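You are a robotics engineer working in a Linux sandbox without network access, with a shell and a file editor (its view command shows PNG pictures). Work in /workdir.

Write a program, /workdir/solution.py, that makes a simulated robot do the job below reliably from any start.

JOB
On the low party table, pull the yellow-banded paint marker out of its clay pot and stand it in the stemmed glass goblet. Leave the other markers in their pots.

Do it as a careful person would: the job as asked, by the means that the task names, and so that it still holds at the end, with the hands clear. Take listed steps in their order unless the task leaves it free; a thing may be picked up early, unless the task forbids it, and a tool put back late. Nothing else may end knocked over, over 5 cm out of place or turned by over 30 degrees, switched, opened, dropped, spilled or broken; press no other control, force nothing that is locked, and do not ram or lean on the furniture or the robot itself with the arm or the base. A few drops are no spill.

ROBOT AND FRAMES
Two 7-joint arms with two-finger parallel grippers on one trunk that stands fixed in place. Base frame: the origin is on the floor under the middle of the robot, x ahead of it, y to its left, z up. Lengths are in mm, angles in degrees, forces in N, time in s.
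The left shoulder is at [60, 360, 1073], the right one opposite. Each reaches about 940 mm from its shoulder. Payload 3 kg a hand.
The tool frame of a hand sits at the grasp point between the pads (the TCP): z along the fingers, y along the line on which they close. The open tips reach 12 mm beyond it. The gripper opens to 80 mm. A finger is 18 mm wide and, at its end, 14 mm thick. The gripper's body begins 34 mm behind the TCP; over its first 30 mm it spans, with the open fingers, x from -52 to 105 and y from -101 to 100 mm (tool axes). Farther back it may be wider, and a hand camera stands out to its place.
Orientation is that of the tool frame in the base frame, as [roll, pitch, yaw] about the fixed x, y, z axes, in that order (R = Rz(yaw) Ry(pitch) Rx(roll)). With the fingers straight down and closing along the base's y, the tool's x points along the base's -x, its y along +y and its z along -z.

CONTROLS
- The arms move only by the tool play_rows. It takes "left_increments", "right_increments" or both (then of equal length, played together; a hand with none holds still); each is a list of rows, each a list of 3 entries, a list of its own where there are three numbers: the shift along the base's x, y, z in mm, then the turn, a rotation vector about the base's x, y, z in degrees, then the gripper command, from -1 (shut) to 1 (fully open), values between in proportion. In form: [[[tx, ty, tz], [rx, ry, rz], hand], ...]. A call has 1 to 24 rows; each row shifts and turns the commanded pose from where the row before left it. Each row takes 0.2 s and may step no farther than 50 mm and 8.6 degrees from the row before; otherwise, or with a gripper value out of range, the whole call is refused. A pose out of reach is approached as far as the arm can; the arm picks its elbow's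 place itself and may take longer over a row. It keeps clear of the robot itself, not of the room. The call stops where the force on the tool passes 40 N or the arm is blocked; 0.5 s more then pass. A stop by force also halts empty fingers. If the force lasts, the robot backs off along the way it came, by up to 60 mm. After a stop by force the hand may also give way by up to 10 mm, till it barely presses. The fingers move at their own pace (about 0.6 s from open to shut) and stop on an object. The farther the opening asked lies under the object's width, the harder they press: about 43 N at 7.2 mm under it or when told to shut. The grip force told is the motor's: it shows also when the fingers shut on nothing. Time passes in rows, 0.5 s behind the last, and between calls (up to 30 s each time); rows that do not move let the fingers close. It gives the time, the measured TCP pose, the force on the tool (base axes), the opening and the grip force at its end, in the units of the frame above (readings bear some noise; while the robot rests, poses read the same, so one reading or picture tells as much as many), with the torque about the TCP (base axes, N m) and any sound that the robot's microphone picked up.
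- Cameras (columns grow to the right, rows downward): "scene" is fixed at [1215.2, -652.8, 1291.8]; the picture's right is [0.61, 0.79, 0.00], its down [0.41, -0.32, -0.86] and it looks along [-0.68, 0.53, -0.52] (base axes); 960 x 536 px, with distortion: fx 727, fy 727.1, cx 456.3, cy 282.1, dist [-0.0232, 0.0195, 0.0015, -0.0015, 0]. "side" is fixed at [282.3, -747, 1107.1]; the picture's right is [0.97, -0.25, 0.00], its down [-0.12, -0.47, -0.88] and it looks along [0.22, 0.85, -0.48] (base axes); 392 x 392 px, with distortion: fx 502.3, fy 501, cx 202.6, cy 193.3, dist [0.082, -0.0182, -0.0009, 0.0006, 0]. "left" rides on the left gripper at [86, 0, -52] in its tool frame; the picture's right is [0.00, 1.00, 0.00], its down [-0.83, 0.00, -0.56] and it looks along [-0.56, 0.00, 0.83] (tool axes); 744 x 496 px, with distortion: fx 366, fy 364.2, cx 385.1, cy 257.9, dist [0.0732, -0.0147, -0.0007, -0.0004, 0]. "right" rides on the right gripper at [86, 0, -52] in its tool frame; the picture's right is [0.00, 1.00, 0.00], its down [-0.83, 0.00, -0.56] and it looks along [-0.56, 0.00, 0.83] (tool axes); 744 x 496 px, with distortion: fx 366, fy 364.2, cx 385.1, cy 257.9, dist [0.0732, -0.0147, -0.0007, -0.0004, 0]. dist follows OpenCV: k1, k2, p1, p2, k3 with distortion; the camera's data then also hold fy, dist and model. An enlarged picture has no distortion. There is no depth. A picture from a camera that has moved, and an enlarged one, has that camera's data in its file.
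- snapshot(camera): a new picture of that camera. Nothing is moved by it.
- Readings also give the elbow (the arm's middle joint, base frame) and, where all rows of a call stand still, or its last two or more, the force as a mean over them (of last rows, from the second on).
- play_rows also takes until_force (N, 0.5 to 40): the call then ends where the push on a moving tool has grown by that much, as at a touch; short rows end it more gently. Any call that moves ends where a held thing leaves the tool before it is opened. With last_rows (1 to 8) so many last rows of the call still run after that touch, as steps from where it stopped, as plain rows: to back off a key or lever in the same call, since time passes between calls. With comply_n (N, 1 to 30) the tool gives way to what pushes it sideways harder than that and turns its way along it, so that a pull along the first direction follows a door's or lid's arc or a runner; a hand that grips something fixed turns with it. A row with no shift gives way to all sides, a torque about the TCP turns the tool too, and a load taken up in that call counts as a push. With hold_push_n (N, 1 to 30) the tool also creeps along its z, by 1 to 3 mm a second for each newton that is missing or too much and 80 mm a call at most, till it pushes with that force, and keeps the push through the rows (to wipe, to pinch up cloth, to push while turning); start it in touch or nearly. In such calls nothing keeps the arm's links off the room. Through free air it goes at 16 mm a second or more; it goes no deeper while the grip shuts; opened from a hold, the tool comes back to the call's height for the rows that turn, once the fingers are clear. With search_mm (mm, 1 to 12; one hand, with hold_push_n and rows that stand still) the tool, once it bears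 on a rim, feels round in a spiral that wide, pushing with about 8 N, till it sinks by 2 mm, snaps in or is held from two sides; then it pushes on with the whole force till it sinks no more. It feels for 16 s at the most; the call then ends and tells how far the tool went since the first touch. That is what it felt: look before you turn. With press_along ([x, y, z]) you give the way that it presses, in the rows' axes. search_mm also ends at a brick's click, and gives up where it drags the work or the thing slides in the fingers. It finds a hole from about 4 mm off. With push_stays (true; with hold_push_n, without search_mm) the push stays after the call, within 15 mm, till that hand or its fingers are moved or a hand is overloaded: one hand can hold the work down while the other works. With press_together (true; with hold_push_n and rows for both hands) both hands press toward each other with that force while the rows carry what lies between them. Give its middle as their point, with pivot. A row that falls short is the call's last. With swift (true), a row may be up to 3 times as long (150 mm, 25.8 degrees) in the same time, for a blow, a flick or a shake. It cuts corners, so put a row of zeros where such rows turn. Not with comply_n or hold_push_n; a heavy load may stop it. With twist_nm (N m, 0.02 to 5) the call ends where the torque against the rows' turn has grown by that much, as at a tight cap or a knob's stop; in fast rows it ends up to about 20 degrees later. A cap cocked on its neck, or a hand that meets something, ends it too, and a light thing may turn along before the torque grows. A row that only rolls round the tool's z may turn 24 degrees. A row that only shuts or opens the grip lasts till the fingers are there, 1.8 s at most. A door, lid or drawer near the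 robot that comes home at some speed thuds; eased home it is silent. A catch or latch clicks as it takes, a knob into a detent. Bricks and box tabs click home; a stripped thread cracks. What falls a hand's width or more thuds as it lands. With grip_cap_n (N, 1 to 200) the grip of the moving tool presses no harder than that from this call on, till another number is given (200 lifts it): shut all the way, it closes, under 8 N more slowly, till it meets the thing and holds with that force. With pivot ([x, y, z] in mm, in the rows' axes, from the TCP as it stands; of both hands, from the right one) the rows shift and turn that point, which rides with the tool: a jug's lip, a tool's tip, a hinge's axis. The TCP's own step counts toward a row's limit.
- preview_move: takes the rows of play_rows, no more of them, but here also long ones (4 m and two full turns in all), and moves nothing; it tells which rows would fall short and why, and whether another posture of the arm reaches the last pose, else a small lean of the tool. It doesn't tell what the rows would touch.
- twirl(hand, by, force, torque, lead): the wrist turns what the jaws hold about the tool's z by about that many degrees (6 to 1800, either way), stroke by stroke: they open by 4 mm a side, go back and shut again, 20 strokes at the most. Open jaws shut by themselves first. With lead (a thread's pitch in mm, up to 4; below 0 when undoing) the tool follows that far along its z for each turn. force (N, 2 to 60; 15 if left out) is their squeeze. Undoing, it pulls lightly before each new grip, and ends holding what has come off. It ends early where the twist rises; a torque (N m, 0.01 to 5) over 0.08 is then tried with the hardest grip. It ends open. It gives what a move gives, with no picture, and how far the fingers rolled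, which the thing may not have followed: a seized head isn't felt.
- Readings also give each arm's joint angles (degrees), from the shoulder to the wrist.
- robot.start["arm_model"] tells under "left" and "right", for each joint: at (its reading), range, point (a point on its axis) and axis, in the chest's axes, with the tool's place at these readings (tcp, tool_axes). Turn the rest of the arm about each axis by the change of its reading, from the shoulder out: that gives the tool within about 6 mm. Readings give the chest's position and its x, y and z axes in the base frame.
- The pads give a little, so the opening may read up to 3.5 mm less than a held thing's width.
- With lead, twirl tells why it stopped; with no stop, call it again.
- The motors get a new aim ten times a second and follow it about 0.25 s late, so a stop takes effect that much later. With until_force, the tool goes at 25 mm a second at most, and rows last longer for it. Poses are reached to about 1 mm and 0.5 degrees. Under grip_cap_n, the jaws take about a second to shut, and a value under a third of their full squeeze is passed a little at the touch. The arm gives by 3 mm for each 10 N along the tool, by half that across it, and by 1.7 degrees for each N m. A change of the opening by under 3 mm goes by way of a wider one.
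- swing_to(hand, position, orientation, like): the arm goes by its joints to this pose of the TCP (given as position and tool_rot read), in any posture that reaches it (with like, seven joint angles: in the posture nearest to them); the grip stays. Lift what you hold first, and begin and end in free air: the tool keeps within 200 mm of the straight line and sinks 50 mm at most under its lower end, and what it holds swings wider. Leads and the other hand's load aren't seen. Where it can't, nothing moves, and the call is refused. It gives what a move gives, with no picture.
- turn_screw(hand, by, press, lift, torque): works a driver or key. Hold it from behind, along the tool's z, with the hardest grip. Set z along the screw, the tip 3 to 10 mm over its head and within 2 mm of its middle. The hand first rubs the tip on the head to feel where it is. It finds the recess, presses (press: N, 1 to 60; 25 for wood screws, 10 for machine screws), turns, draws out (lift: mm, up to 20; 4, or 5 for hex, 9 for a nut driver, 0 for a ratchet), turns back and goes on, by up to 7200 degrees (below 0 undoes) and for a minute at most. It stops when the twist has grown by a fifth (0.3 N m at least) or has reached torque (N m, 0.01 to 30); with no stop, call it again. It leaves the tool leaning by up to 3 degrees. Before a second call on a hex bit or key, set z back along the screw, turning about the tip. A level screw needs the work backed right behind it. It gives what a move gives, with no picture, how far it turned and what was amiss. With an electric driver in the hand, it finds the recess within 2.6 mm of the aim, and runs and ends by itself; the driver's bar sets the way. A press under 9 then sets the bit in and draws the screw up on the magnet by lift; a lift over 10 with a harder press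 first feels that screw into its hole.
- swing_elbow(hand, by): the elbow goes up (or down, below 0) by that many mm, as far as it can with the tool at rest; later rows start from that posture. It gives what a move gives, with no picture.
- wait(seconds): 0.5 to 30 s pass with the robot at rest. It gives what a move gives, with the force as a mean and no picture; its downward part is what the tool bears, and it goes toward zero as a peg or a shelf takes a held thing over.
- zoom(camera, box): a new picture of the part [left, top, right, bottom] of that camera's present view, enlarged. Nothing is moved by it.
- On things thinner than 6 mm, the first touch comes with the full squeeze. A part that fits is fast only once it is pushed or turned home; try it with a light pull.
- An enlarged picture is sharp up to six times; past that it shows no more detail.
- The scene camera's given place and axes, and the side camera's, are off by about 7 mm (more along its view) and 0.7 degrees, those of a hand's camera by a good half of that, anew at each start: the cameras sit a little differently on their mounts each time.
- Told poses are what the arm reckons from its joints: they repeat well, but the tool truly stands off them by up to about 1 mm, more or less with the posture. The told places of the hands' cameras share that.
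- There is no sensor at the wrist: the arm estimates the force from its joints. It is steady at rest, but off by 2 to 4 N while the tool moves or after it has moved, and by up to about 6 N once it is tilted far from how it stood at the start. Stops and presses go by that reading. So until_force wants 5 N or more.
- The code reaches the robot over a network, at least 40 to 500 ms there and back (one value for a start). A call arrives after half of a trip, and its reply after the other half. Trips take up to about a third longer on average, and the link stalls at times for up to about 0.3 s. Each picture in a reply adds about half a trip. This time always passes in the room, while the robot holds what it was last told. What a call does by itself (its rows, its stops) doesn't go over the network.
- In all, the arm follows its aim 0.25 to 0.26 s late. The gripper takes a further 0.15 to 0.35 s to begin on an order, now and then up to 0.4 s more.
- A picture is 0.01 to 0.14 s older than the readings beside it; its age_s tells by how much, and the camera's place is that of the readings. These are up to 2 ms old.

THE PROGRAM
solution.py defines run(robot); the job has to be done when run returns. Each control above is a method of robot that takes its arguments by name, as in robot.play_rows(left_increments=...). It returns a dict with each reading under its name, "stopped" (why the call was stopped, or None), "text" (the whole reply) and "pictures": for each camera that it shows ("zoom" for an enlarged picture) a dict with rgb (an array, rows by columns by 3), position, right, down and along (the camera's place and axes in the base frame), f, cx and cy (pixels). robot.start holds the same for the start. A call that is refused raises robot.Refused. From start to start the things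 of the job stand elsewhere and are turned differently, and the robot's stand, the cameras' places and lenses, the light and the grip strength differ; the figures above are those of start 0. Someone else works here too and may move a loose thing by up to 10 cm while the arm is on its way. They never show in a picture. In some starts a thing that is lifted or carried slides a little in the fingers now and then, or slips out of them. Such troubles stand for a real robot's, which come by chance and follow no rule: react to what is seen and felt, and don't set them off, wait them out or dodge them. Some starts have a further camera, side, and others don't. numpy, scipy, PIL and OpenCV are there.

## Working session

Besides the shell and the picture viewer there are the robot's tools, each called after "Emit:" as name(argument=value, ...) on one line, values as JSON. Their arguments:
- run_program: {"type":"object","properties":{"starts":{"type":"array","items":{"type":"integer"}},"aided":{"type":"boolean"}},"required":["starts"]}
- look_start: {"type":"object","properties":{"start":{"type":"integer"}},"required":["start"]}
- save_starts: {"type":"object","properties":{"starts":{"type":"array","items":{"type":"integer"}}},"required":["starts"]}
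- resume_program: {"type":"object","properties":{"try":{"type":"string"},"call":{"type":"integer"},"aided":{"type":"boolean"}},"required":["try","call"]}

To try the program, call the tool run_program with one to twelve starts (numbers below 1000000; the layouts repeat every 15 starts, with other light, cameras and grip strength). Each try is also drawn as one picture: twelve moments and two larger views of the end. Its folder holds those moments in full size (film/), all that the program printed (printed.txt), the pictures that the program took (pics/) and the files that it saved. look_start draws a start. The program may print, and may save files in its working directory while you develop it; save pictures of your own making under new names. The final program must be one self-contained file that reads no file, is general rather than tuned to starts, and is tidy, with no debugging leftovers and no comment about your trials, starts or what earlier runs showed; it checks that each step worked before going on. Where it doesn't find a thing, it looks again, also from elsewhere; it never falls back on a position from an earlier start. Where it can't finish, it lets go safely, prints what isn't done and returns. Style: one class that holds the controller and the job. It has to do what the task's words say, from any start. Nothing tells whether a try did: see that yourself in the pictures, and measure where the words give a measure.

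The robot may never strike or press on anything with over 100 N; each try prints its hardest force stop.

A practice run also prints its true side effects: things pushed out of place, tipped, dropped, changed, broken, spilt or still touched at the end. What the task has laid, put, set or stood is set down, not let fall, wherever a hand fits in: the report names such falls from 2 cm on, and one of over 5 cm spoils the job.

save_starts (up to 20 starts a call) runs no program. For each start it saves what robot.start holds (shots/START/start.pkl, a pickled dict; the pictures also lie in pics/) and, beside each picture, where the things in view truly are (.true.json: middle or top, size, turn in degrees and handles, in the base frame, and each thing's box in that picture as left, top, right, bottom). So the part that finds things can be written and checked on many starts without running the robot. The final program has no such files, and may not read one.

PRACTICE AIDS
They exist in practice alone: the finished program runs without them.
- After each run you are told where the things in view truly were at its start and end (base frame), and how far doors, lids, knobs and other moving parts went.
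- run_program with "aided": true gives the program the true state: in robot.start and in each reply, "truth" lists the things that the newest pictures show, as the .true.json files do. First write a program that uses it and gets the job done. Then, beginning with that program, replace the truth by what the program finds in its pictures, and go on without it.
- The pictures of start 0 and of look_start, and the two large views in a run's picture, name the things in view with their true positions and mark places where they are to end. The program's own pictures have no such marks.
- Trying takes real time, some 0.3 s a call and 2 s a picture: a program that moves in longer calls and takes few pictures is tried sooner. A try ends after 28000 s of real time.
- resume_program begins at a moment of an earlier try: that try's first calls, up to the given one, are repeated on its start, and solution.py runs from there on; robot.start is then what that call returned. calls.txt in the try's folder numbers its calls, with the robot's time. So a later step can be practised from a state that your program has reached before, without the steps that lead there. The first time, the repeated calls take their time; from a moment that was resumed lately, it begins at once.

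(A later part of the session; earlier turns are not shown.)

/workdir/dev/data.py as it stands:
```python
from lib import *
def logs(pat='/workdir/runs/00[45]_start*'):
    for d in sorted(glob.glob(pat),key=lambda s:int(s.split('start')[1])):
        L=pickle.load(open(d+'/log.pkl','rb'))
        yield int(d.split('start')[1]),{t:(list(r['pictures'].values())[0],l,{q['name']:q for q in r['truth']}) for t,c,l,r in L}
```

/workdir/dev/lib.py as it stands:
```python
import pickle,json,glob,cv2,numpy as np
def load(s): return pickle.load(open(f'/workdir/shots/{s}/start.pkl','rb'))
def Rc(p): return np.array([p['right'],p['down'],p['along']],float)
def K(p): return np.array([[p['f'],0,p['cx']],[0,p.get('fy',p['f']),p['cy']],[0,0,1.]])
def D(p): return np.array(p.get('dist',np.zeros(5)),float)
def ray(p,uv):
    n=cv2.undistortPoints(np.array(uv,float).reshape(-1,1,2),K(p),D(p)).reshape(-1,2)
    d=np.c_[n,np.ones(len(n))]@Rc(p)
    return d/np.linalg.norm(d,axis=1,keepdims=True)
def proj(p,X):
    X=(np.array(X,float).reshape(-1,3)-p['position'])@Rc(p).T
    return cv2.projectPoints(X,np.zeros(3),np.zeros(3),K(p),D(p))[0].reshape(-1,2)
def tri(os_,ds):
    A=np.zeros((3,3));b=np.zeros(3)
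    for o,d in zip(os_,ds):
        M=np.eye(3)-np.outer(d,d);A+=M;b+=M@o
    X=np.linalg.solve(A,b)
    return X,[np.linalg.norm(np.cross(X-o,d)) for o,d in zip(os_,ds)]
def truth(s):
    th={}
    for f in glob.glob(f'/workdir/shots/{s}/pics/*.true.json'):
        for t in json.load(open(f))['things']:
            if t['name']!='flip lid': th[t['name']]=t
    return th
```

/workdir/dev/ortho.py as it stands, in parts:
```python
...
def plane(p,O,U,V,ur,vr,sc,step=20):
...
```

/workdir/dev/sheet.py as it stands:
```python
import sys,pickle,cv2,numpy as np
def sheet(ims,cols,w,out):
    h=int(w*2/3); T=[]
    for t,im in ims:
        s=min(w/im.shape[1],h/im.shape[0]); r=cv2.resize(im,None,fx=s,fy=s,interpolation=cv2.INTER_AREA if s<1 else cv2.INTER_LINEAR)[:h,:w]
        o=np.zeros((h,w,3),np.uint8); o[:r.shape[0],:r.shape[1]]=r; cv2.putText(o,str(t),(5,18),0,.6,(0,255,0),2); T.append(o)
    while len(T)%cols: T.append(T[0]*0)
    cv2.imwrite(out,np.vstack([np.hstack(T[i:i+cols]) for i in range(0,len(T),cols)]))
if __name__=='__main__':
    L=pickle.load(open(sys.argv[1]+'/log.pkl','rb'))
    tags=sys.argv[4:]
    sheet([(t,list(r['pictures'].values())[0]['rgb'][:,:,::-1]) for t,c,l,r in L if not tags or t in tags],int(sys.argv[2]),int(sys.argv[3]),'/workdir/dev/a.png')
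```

View /workdir/dev/a.png

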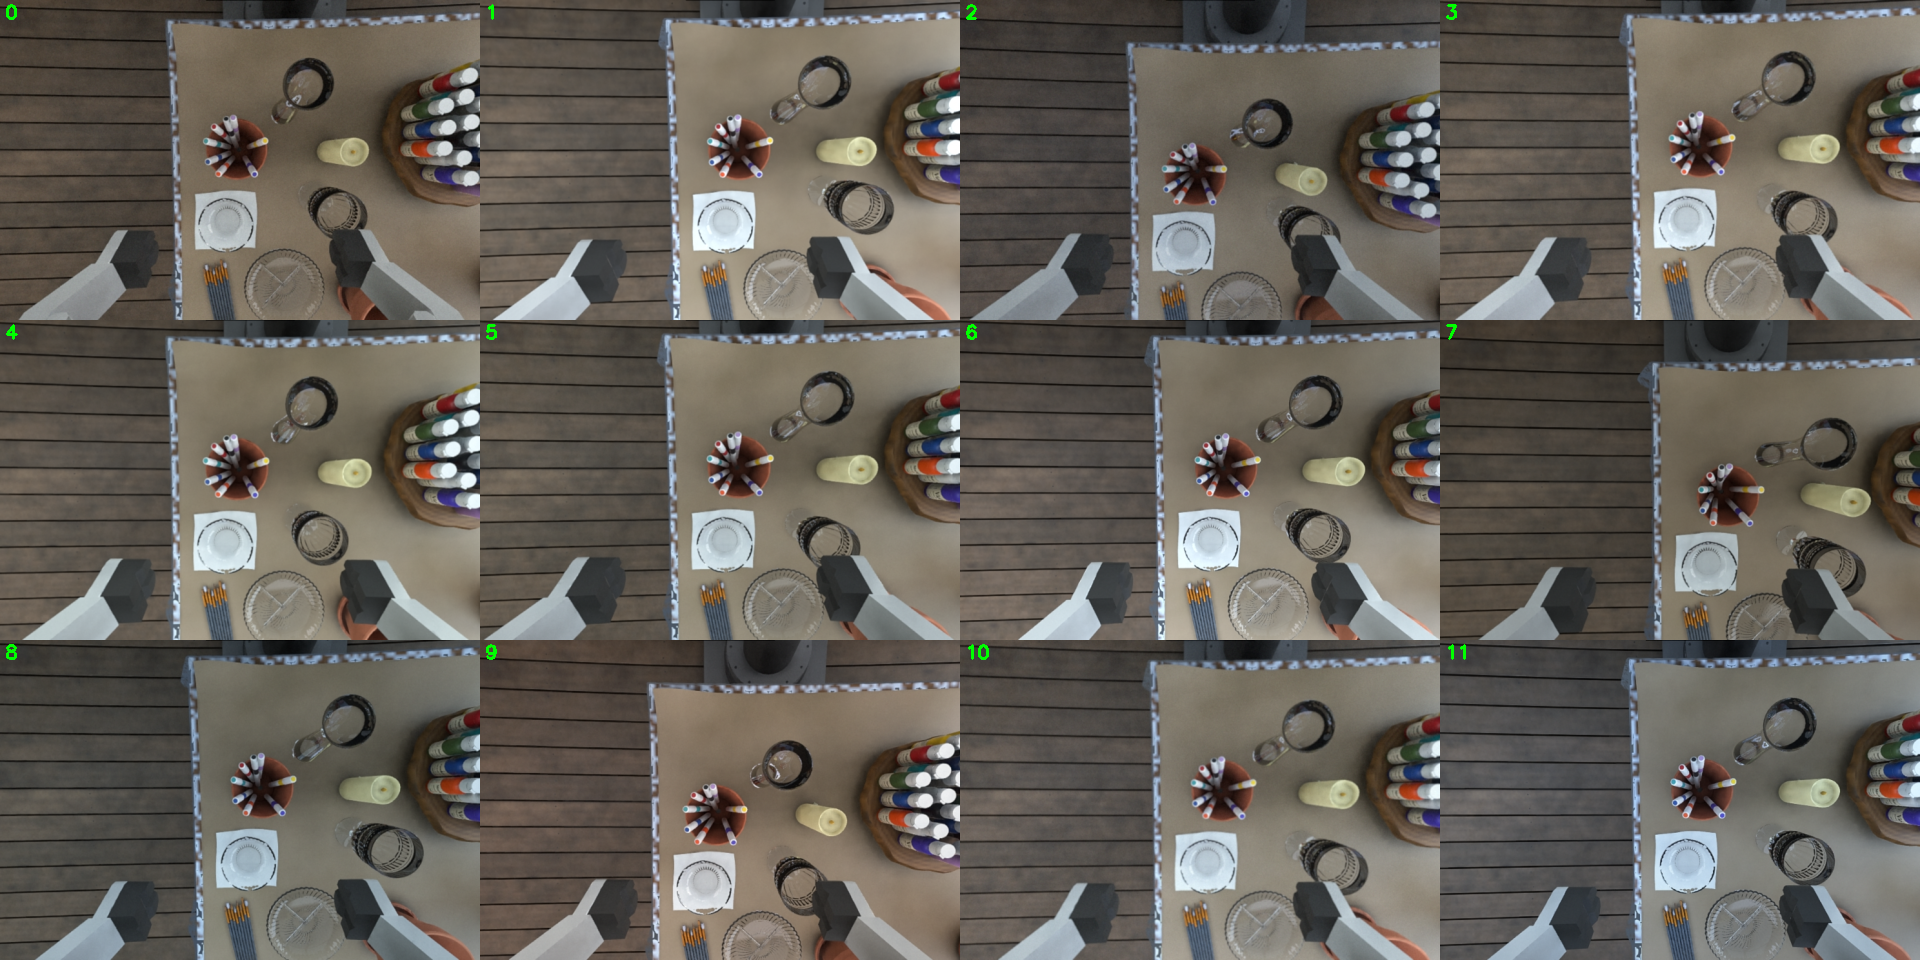

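```bash
cd /workdir/dev; python3 - <<'EOF'
from data import *
from sheet import sheet
p=load(0)['pictures']['right']['rgb'][:,:,::-1]
def crop(p,x0,y0,w,h,k):
    c=cv2.resize(p[y0:y0+h,x0:x0+w],None,fx=k,fy=k,interpolation=cv2.INTER_CUBIC)
    c=np.clip(255*(c/255.)**0.7,0,255).astype(np.uint8)
    for x in range(x0,x0+w,20): cv2.line(c,((x-x0)*k+k//2,0),((x-x0)*k+k//2,8),(0,255,0)); cv2.putText(c,str(x),((x-x0)*k,20),0,.4,(0,255,0))
    for y in range(y0,y0+h,20): cv2.line(c,(0,(y-y0)*k+k//2),(8,(y-y0)*k+k//2),(0,255,0)); cv2.putText(c,str(y),(10,(y-y0)*k+5),0,.4,(0,255,0))
    return c
cv2.imwrite('a.png',np.hstack([crop(p,100,340,160,140,5),crop(p,500,340,160,140,5)]))
EOF
```

```text
(no output)
```

View /workdir/dev/a.png

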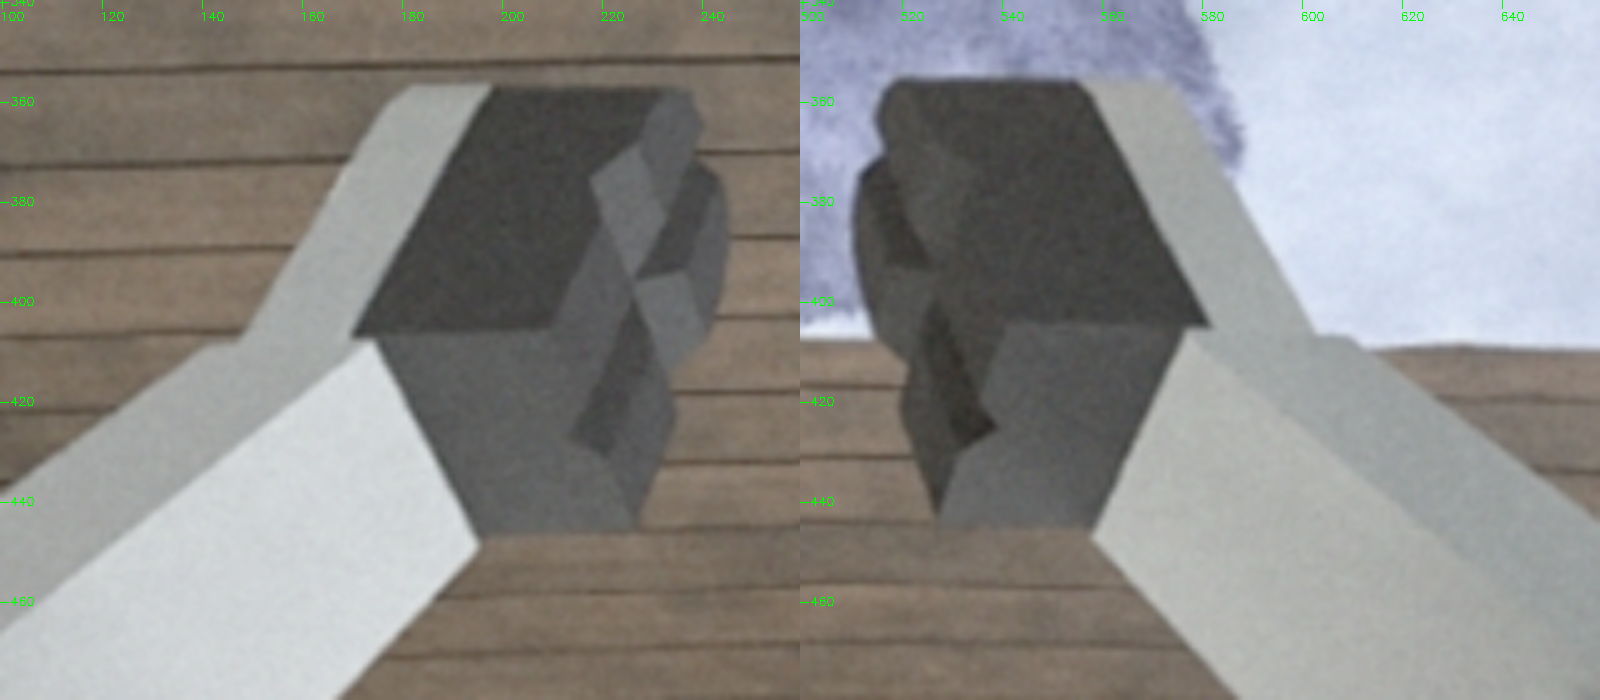

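```bash
cd /workdir/dev; cat > per.py <<'EOF'
from types import SimpleNamespace
import cv2
import numpy as np
from scipy.spatial.transform import Rotation

UP=np.array([0.,0.,1.])
def unit(v): return v/(np.linalg.norm(v,axis=-1,keepdims=True)+1e-9)
class P:
    EDGE_A=[8.8,9.0]; EDGE_B=[-6.5,8.0]
    LENGTH=136.; BAND=(45.,65.); CAP_R=6.2; BODY_R=5.5; DOT_R=4.0
    def __init__(s):
        s.rng=np.random.default_rng(0); s.mount=np.zeros(4)
    def view(s,pic,mount=None):
        mount=s.mount if mount is None else mount
        axes=np.array([pic['right'],pic['down'],pic['along']],float)
        origin=np.array(pic['position'],float)+mount[:3]@axes
        axes=Rotation.from_rotvec([0,0,mount[3]],degrees=True).as_matrix()@axes
        rgb=cv2.GaussianBlur(pic['rgb'].astype(np.float32),(0,0),0.7)+4
        r,g,b=cv2.split(rgb)
        top=np.maximum(r,g)
        yellow=np.clip(((np.minimum(r,g)-b)/(top+10)-0.25)/0.35,0,1)*np.clip((g/r-0.62)/0.1,0,1)*np.clip((1.05-g/r)/0.08,0,1)
        white=np.clip((rgb.min(2)/rgb.max(2)-0.5)/0.35,0,1)*np.clip(b/np.median(b)-0.4,0,1.2)
        return SimpleNamespace(rgb=pic['rgb'],origin=origin,axes=axes,focal=np.array([pic['f'],pic.get('fy',pic['f'])]),centre=np.array([pic['cx'],pic['cy']]),
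            dist=np.array(pic.get('dist',np.zeros(5)),float),red=np.log(r),blue=np.log(b),yellow=yellow,white=white)
    @staticmethod
    def pixels(v,local):
        depth=np.maximum(local[...,2],1.)
        x,y=local[...,0]/depth,local[...,1]/depth
        k1,k2,p1,p2,k3=v.dist
        r2=np.minimum(x*x+y*y,3.)
        gain=1+r2*(k1+r2*(k2+r2*k3))
        u=x*gain+2*p1*x*y+p2*(r2+2*x*x); w=y*gain+p1*(r2+2*y*y)+2*p2*x*y
        return (np.stack([u,w],-1)*v.focal+v.centre).astype(np.float32)
    def project(s,v,X): return s.pixels(v,(X-v.origin)@v.axes.T)
    @staticmethod
    def read(layer,uv): return cv2.remap(layer,uv,None,cv2.INTER_LINEAR,borderMode=cv2.BORDER_CONSTANT,borderValue=np.nan)
    def climb(s,score,start,spread,rounds=14,size=150):
        best=np.array(start,float); mean=best; cov=np.diag(np.square(spread).astype(float))
        for _ in range(rounds):
            trial=s.rng.multivariate_normal(mean,cov,size); trial[0]=best
            val=score(trial); order=np.argsort(-val); best=trial[order[0]]
            elite=trial[order[:size//7]]; d=elite-mean
            cov=0.3*cov+0.7*d.T@d/len(d); mean=elite.mean(0)
        return best,val[order[0]]
    def calibrate(s,pic,pos,rot,gap):
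        v=s.view(pic,np.zeros(4)); t=np.linspace(-1,1,9)
        def edge(off):
            a=np.c_[0*t+s.EDGE_A[0],0*t+gap/2+s.EDGE_A[1]+off,2.5+7*t]; b=np.c_[7*t,0*t+gap/2+s.EDGE_B[1]+off,0*t+s.EDGE_B[0]]
            p=np.r_[a,b]; p=np.r_[p,p*[1,-1,1]]
            return (pos+rot.apply(p)-v.origin)@v.axes.T
        def scorer(w):
            pts=np.r_[edge(w),edge(-w)]
            def score(m):
                loc=pts-m[:,None,:3]; a=np.radians(m[:,3:4])
                loc=np.stack([loc[...,0]-a*loc[...,1],loc[...,1]+a*loc[...,0],loc[...,2]],-1)
                light,dark=np.split(s.read(v.blue,s.pixels(v,loc)),2,1)
                return np.nan_to_num(np.tanh(light-dark)).mean(1)
            return score
        g=np.arange(-12,12.1,1.); grid=np.stack(np.meshgrid(g,g,g,[0.]),-1).reshape(-1,4)
        sc=scorer(1.2); m=grid[np.argmax(sc(grid))]
        m,_=s.climb(scorer(0.8),m,[1,1,1,.4])
        return s.climb(scorer(0.3),m,[.5,.5,.5,.3])
EOF
python3 - <<'EOF'
from data import *
from per import *
import time
p=P()
for s,L in logs():
    st=load(s); out=[]
    for pic,l in [(st['pictures']['right'],st)]+[L[t][:2] for t in('s1','s2','p2','up2')]:
        m,v=p.calibrate(pic,np.array(l['right_position']),Rotation.from_euler('xyz',l['right_tool_rot'],degrees=True),l['right_finger_gap'])
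        out.append(f'{m.round(1)} {v:.2f}')
    print(s,*out)
EOF
```

```text
0 [ 3.2  4.9 -9.1 -0.2] 0.66 [  3.    4.8 -10.3  -0.3] 0.67 [ 3.   4.5 -9.8 -0.2] 0.67 [ 1.3  5.  -9.7 -0.4] 0.64 [ 1.3  5.  -8.5  0.1] 0.66
1 [ 5.2  1.  -4.5 -0.6] 0.62 [ 4.6  0.5 -4.1 -0.6] 0.65 [ 5.5  0.4 -4.3 -0.7] 0.65 [ 7.   2.  -3.4 -1. ] 0.65 [ 6.6  2.1 -3.5 -0.1] 0.64
2 [ 2.6  3.7 -4.2  0.3] 0.64 [ 2.1  3.6 -4.5  0.3] 0.66 [ 1.6  3.9 -4.4  0.3] 0.66 [ 1.6  2.7 -5.5  0.7] 0.63 [ 1.2  3.6 -4.2  0.8] 0.66
3 [ 2.4  2.5 -2.1 -0.7] 0.65 [ 1.7  1.9 -2.2 -0.7] 0.65 [ 2.4  2.1 -1.6 -0.7] 0.65 [ 3.1  4.7 -0.9 -0.1] 0.64 [ 3.6  3.6 -1.5 -0.4] 0.64
4 [ 0.1  3.2 -0.5  0.3] 0.64 [-0.1  2.6 -2.   0.4] 0.65 [-0.9  3.3 -1.   0.5] 0.65 [-0.6  2.2 -1.2  0.3] 0.64 [-1.1  2.8 -0.4  0.8] 0.66
5 [ 2.1  3.7  1.2 -0.4] 0.68 [ 2.3  2.6  0.9 -0.3] 0.67 [ 2.1  2.7  1.2 -0.2] 0.67 [ 4.2  5.5  1.7 -0.4] 0.65 [ 4.   4.2  1.5 -0. ] 0.69
6 [-7.   0.  -5.2  0. ] 0.66 [-7.7 -0.6 -5.6  0.2] 0.67 [-7.5 -0.4 -5.5  0.1] 0.66 [-5.4  0.1 -5.8  0.4] 0.64 [-6.1  0.2 -5.7  0.3] 0.64
7 [-0.2 -0.2 -0.   0.4] 0.69 [-0.1 -0.5 -1.   0.5] 0.69 [-0.3 -0.2 -0.9  0.4] 0.66 [-1.7 -0.6 -0.9  0.8] 0.66 [-1.5 -0.1  0.3  0.5] 0.69
8 [ 2.4  1.1 -5.9 -0.4] 0.64 [ 2.   0.6 -6.8 -0.4] 0.65 [ 2.   0.8 -6.7 -0.4] 0.66 [ 0.4  0.9 -6.1 -0.3] 0.63 [ 1.6  1.3 -4.9 -0.4] 0.64
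9 [ 2.8  0.4 -7.4  0.4] 0.68 [ 2.1  0.3 -7.4  0.4] 0.68 [ 2.5  0.3 -7.7  0.6] 0.66 [-0.2  1.4 -6.9  0.8] 0.65 [ 1.4  1.5 -5.7  0.7] 0.67
10 [ 1.8 -0.5 -7.2 -0.4] 0.58 [ 2.  -0.9 -7.9 -0.4] 0.60 [ 1.8 -0.3 -7.5 -0.4] 0.60 [ 0.  -0.4 -7.7  0.1] 0.58 [ 0.7 -1.4 -6.9 -0.2] 0.59
11 [ 1.2 -1.6 -4.6 -0.4] 0.68 [ 1.1 -1.9 -5.7 -0.3] 0.69 [ 0.6 -2.  -4.8 -0.3] 0.68 [-1.4 -0.2 -3.8 -0.1] 0.64 [ 0.5 -1.7 -2.1 -0.6] 0.67
12 [-3.2  1.8  1.2  0. ] 0.73 [-3.5  0.3  0.9 -0. ] 0.73 [-3.5  1.2  1.2  0.1] 0.73 [-1.   1.4  0.8  0.4] 0.71 [-2.1  1.7  0.8  0.1] 0.72
```

```bash
cd /workdir/dev; python3 - <<'EOF'
from data import *
from per import *
for s,L in logs():
    if s not in (0,1,5,9): continue
    st=load(s); out=[]
    for t,(pic,l) in [('st',(st['pictures']['right'],st))]+[(t,L[t][:2]) for t in('s1','s2','p1','p2','p3','closed','lifted','over','up2')]:
        R=Rotation.from_euler('xyz',l['right_tool_rot'],degrees=True)
        print(s,t,R.inv().apply(pic['position']-np.array(l['right_position'])).round(1),R.inv().apply(pic['along']).round(4),R.inv().apply(pic['right']).round(4),l['right_finger_gap'])
EOF
```

```text
0 st [ 87.5  -0.9 -50.6] [-5.620e-01  2.000e-04  8.272e-01] [ 3.e-04  1.e+00 -1.e-04] 80.0
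0 s1 [ 86.8  -0.8 -49.7] [-0.5622  0.0012  0.827 ] [ 1.2e-03  1.0e+00 -7.0e-04] 80.0
0 s2 [ 86.8  -0.8 -50.2] [-0.5621  0.0009  0.827 ] [-1.0e-04  1.0e+00 -1.1e-03] 80.0
0 p1 [ 86.4   1.7 -50.4] [-0.5619 -0.001   0.8273] [-9.000e-04  9.999e-01  7.000e-04] 36.0
0 p2 [ 86.9   1.1 -50. ] [-0.5625  0.001   0.8267] [ 1.1e-03  1.0e+00 -5.0e-04] 36.0
0 p3 [ 86.5   1.4 -50.1] [-0.5622  0.0012  0.8271] [ 1.1e-03  1.0e+00 -7.0e-04] 36.0
0 closed [ 86.7   1.3 -50.2] [-0.563  -0.      0.8265] [1.e-03 1.e+00 7.e-04] 11.8
0 lifted [ 86.8   1.5 -50.8] [-5.624e-01  4.000e-04  8.269e-01] [-2.e-04  1.e+00 -4.e-04] 11.8
0 over [ 87.7   1.  -50.6] [-5.630e-01  1.000e-04  8.265e-01] [ 1.e-04  1.e+00 -1.e-04] 11.8
0 up2 [ 87.7   0.8 -51. ] [-0.5632  0.001   0.8262] [ 2.0e-04  1.0e+00 -1.1e-03] 23.8
1 st [ 85.3   0.2 -51.1] [-0.5614  0.0014  0.8276] [ 3.0e-04  1.0e+00 -1.6e-03] 80.1
1 s1 [ 85.1   0.7 -51.8] [-0.5609  0.0029  0.828 ] [ 0.0025  1.     -0.0018] 80.1
1 s2 [ 84.9  -0.  -51.5] [-0.5621  0.0013  0.827 ] [ 1.6e-03  1.0e+00 -6.0e-04] 80.1
1 p1 [ 86.6  -1.5 -51.1] [-0.5634  0.0018  0.8262] [ 0.0015  1.0001 -0.0011] 36.0
1 p2 [ 86.5  -1.1 -51.1] [-0.5638 -0.      0.8259] [-0.e+00  1.e+00  1.e-04] 36.0
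1 p3 [ 86.6  -0.5 -51.2] [-5.635e-01  1.000e-04  8.261e-01] [3.e-04 1.e+00 1.e-04] 36.0
1 closed [ 86.5  -1.2 -51.1] [-5.639e-01  8.000e-04  8.259e-01] [ 6.e-04  1.e+00 -7.e-04] 11.7
1 lifted [ 87.   -1.  -51.1] [-5.639e-01  5.000e-04  8.257e-01] [ 6.e-04  1.e+00 -2.e-04] 11.7
1 over [ 85.7  -1.3 -50.7] [-0.5651  0.0023  0.8249] [ 0.0016  1.     -0.0017] 11.7
1 up2 [ 86.2  -1.4 -50.9] [-0.563   0.0009  0.8264] [ 0.     1.    -0.001] 23.6
5 st [ 85.4   1.2 -50.5] [-0.5629  0.      0.8266] [-0.0017  1.     -0.0013] 80.2
5 s1 [ 84.3   0.7 -51. ] [-0.5623  0.0029  0.827 ] [-8.e-04  1.e+00 -4.e-03] 80.2
5 s2 [ 84.6   0.7 -51. ] [-0.5634  0.0042  0.8263] [-4.0e-04  1.0e+00 -5.5e-03] 80.2
5 p1 [ 85.9  -1.1 -50.3] [-0.5629 -0.0028  0.8264] [-4.4000e-03  1.0001e+00  4.0000e-04] 36.5
5 p2 [ 86.9  -0.7 -50. ] [-0.5621 -0.0023  0.8271] [-0.0019  1.      0.0015] 36.5
5 p3 [ 86.7  -1.6 -49.5] [-0.5631 -0.0017  0.8264] [-1.000e-04  9.999e-01  2.000e-03] 36.5
5 closed [ 86.6  -1.8 -50.5] [-0.563  -0.0018  0.8264] [-6.0e-04  1.0e+00  1.7e-03] 11.8
5 lifted [ 86.3  -1.7 -50.8] [-0.5628 -0.003   0.8266] [-6.0e-04  1.0e+00  3.1e-03] 11.8
5 over [ 85.5  -0.4 -49.9] [-5.638e-01  4.000e-04  8.260e-01] [-2.e-04  1.e+00 -6.e-04] 11.8
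5 up2 [ 85.2  -0.9 -50.3] [-5.621e-01 -8.000e-04  8.271e-01] [-1.3000e-03  1.0001e+00  2.0000e-04] 23.6
9 st [ 86.6  -1.3 -50.6] [-0.5614 -0.0009  0.8276] [-2.e-03  1.e+00 -2.e-04] 80.0
9 s1 [ 86.3  -0.8 -50.7] [-0.5606  0.001   0.8282] [ 3.e-04  1.e+00 -1.e-03] 80.0
9 s2 [ 86.2  -1.3 -50.5] [-0.5608  0.0014  0.828 ] [ 0.      1.     -0.0017] 80.0
9 p1 [ 88.1   1.2 -50.7] [-0.5621 -0.      0.8271] [-0.0021  1.     -0.0015] 36.0
9 p2 [ 87.5   1.3 -50.3] [-5.631e-01 -5.000e-04  8.264e-01] [-1.5000e-03  1.0001e+00 -4.0000e-04] 36.0
9 p3 [ 87.4   1.  -50.3] [-5.624e-01 -4.000e-04  8.269e-01] [-1.e-03  1.e+00 -2.e-04] 36.0
9 closed [ 87.4   1.1 -50.3] [-0.5634 -0.      0.8262] [-1.e-03  1.e+00 -6.e-04] 11.8
9 lifted [ 87.5   0.7 -50.6] [-5.628e-01 -2.000e-04  8.266e-01] [-0.0018  1.     -0.001 ] 11.8
9 over [ 88.    0.2 -50.5] [-5.624e-01  8.000e-04  8.269e-01] [-0.0011  1.     -0.0018] 11.8
9 up2 [ 87.8  -0.1 -51.1] [-0.5633 -0.0011  0.8263] [-6.0000e-04  1.0001e+00  7.0000e-04] 23.8
```

```bash
cd /workdir/dev; cat > t2.py <<'EOF'
from data import *
from per import *
from scipy.optimize import least_squares
MP=np.array([86.,0,-52]); MA=np.array([[0,1,0],[-0.8268,0,-0.5625],[-0.5625,0,0.8268]])
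def nominal(pic,l):
    A=np.array([pic['right'],pic['down'],pic['along']]); R=Rotation.from_matrix(A.T@MA)
    q=dict(pic); q['position']=np.array(l['right_position'])+R.apply(MP); return q,R
p=P()
def dot(v,X):
    uv=p.project(v,np.array(X,float)[None])[0]
    n,lab,st,cen=cv2.connectedComponentsWithStats((v.yellow>0.4).astype(np.uint8))
    i=1+np.argmin(np.linalg.norm(cen[1:]-uv,axis=1)); return cen[i]
if __name__=='__main__':
  for s,L in logs():
    ms=[]
    for t in('s1','s2','p2'):
        pic,l,_=L[t]; q,R=nominal(pic,l)
        ms.append(p.calibrate(q,np.array(l['right_position']),R,l['right_finger_gap'])[0])
    p.mount=ms[0]
    top=np.array(truth(s)['yellow-banded paint marker']['centre'])+68*np.array([-0.26*.242,.96*.242,.97])
    out=[]
    for mode in (0,1,2):
      for tags in (('s1','s2'),('s1','s2','p2','p3')):
        O=[];Dd=[]
        for t in tags:
            pic,l,_=L[t]
            v=p.view(nominal(pic,l)[0] if mode==2 else pic,p.mount*(mode>0))
            uv=dot(v,top); O.append(v.origin); Dd.append(ray(dict(pic,right=v.axes[0],down=v.axes[1],along=v.axes[2]),uv)[0])
        X,r=tri(O,Dd); out.append(f'{(X-top).round(1)} {max(r):.1f}')
    print(s,ms[0].round(1),(ms[1]-ms[0]).round(1),(ms[2]-ms[0]).round(1),'\n    ',*out)
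EOF
python3 t2.py
```

```text
0 [ 2.4  2.8 -8.8 -0.3] [-0. -0. -0.  0.] [ 0.1  0.2  0.2 -0. ] 
     [ -2.8  -2.4 -10.9] 1.0 [-1.3 -0.6 -4.6] 3.1 [-1.2  0.3 -2.2] 0.2 [-1.6  0.1 -0.8] 0.8 [ 0.4  0.9 -1.1] 0.1 [-0.1  0.9  1.5] 1.0
1 [ 5.7  1.  -3.3 -0.7] [ 0. -0. -0. -0.] [ 0.2  0.4  0.3 -0.3] 
     [-1.7 -5.7 -1.5] 1.1 [ 2.7 -2.6  2.3] 6.4 [-1.2  0.8  0.7] 0.1 [-0.8  1.  -0.1] 0.7 [-1.9  0.2 -0.9] 0.1 [-1.4  0.5  0.9] 0.7
2 [ 2.5  2.1 -4.3  0.3] [ 0.  0. -0. -0.] [-0.2  0.1  0.1  0.5] 
     [-0.1 -2.4 -7.8] 0.5 [ 0.1 -0.9 -2.6] 1.9 [ 1.6  0.1 -2.7] 0.3 [ 0.  -0.3  0.4] 1.9 [ 3.1 -0.3 -0.9] 0.1 [ 1.5 -0.7  2.4] 1.8
3 [ 2.6  2.5 -0.6 -0.7] [ 0. -0. -0.  0.] [-0.4  0.3  0.3  0.6] 
     [-3.6 -4.3  1.3] 0.8 [-0.4 -2.3 -2.5] 4.4 [-1.2 -0.8  1. ] 0.1 [-0.6 -0.5 -0.6] 1.0 [-1.9 -1.2  0.6] 0.0 [-1.3 -0.9  1.3] 0.8
4 [ 0.2  1.2 -0.5  0.3] [ 0.  0.  0. -0.] [-0.   0.4  0.4  0.2] 
     [-3.9  0.8 -1.6] 0.3 [-3.2  1.  -2.8] 1.1 [-2.5  0.7 -0.4] 0.1 [-2.4  0.7 -0.6] 0.3 [-0.8  0.4  2.7] 0.5 [-0.7  0.3  1.5] 0.6
5 [ 3.4  3.4  2.8 -0.5] [-0. -0. -0.  0.] [-0.1  0.2  0.1  0.1] 
     [-3.2 -4.   1.5] 0.0 [ 0.9 -1.6 -2.2] 5.5 [ 0.5 -0.  -1.6] 0.6 [0.9 0.3 0.3] 0.9 [-0.4 -0.9  0.3] 0.5 [ 0.1 -0.5  3.3] 1.4
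6 [-6.  -1.1 -4.1  0. ] [ 0. -0.  0. -0.] [-0.2  0.3  0.2  0.3] 
     [-2.3  6.9 -4.7] 0.2 [-5.6  4.1 -4.3] 4.5 [-3.9  0.9 -0.6] 0.1 [-3.   1.4 -2.8] 1.5 [-3.5 -0.6  0.4] 0.0 [-2.7 -0.  -0.4] 1.2
7 [-0.4 -2.   0.1  0.4] [-0. -0.  0.  0.] [-0.2  0.2  0.   0.3] 
     [-0.4 -0.6 -0.3] 0.6 [-1.2 -1.3  2.9] 1.1 [-2.8 -1.2  0.2] 0.0 [-2.5 -1.  -0.7] 0.4 [-1.4 -1.1  2.1] 0.1 [-1.  -0.8  1.3] 0.6
8 [ 1.4 -0.7 -5.6 -0.5] [0. 0. 0. 0.] [0.1 0.3 0.3 0.1] 
     [-3.6 -1.5 -4.9] 0.8 [-2.  -0.4 -1.1] 2.8 [-5.   0.6 -0.1] 0.0 [-4.   1.  -2.9] 1.7 [-3.7  1.2  1.2] 0.0 [-2.9  1.6 -1.2] 1.5
9 [ 1.4 -0.9 -6.5  0.4] [-0.   0.   0.   0.1] [-0.2  0.2  0.1  0.3] 
     [-0.6 -3.9 -9. ] 0.5 [-0.8 -2.2 -0.3] 2.3 [-2.  -2.6 -1.6] 0.2 [-1.9 -2.4 -0.8] 0.4 [-0.8 -1.8 -1.6] 0.3 [-1.  -1.3  1.4] 0.7
10 [ 1.5 -2.  -6.9 -0.4] [-0.  0.  0.  0.] [-0.3  0.1  0.1  0.5] 
     [ 2.9 -0.8 -8.8] 0.2 [ 1.7 -1.   2.9] 3.2 [ 0.1  1.3 -2.8] 0.5 [-1.2  0.4 -0.6] 1.9 [ 1.4  1.6 -1.2] 0.3 [0.2 0.8 1.4] 1.7
11 [-0.2 -2.6 -3.8 -0.4] [-0.  0.  0.  0.] [-0.3  0.4  0.4  0.4] 
     [-0.4 -2.  -4.8] 0.9 [-0.7 -1.9  1.9] 1.8 [-3.4 -1.7 -2.1] 0.2 [-2.7 -1.3 -2. ] 1.0 [-2.9 -0.4  1.2] 0.1 [-2.3  0.  -0.1] 1.0
12 [-1.7  0.6  2.2 -0.1] [0. 0. 0. 0.] [-0.2  0.4  0.2  0.4] 
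     [-0.7  3.   0.9] 0.6 [-1.6  2.1 -0.7] 1.7 [ 0.1  1.3 -1.4] 0.6 [-0.   1.6  0.7] 0.9 [ 0.1 -0.3 -0.7] 0.2 [0.1 0.1 3.1] 0.8
```

```bash
cd /workdir/dev
python3 - <<'EOF'
from t2 import *
from ortho import plane
p=P(); ms=[]
for s in range(20):
    st=load(s)
    for h in('left','right'):
        l={'right_position':st[h+'_position']}; q,R=nominal(st['pictures'][h],l)
        m,v=p.calibrate(q,np.array(l['right_position']),R,80.); ms.append([*m,v])
ms=np.array(ms); print(ms.mean(0).round(2),ms.std(0).round(2),ms.min(0).round(2),ms.max(0).round(2))
ims=[]
for s,L in logs():
    if s not in (0,4,7): continue
    pic,l,_=L['s1']; q,R=nominal(pic,l); p.mount=p.calibrate(q,np.array(l['right_position']),R,80.)[0]
    for t in('p3','lifted'):
        pic,l,T=L[t]; v=p.view(nominal(pic,l)[0]); q=dict(pic,position=v.origin,right=v.axes[0],down=v.axes[1],along=v.axes[2])
        a=np.array([-0.26*.242,.96*.242,.97]); top=np.array(T['yellow-banded paint marker']['centre'])+68*a
        w=unit(np.cross(a,top-v.origin)); n=np.cross(a,w)
        if n@(v.origin-top)<0:n=-n
        ims.append(plane(q,top,-a,w,(-10,145),(-12,12),8,5))
cv2.imwrite('a.png',np.vstack(ims))
EOF
```

```text
[ 0.48  0.52 -1.31 -0.04  0.65] [2.22 1.85 4.1  0.31 0.04] [ -6.03  -3.2  -10.11  -0.7    0.47] [ 5.63  5.24 11.39  0.46  0.73]
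```

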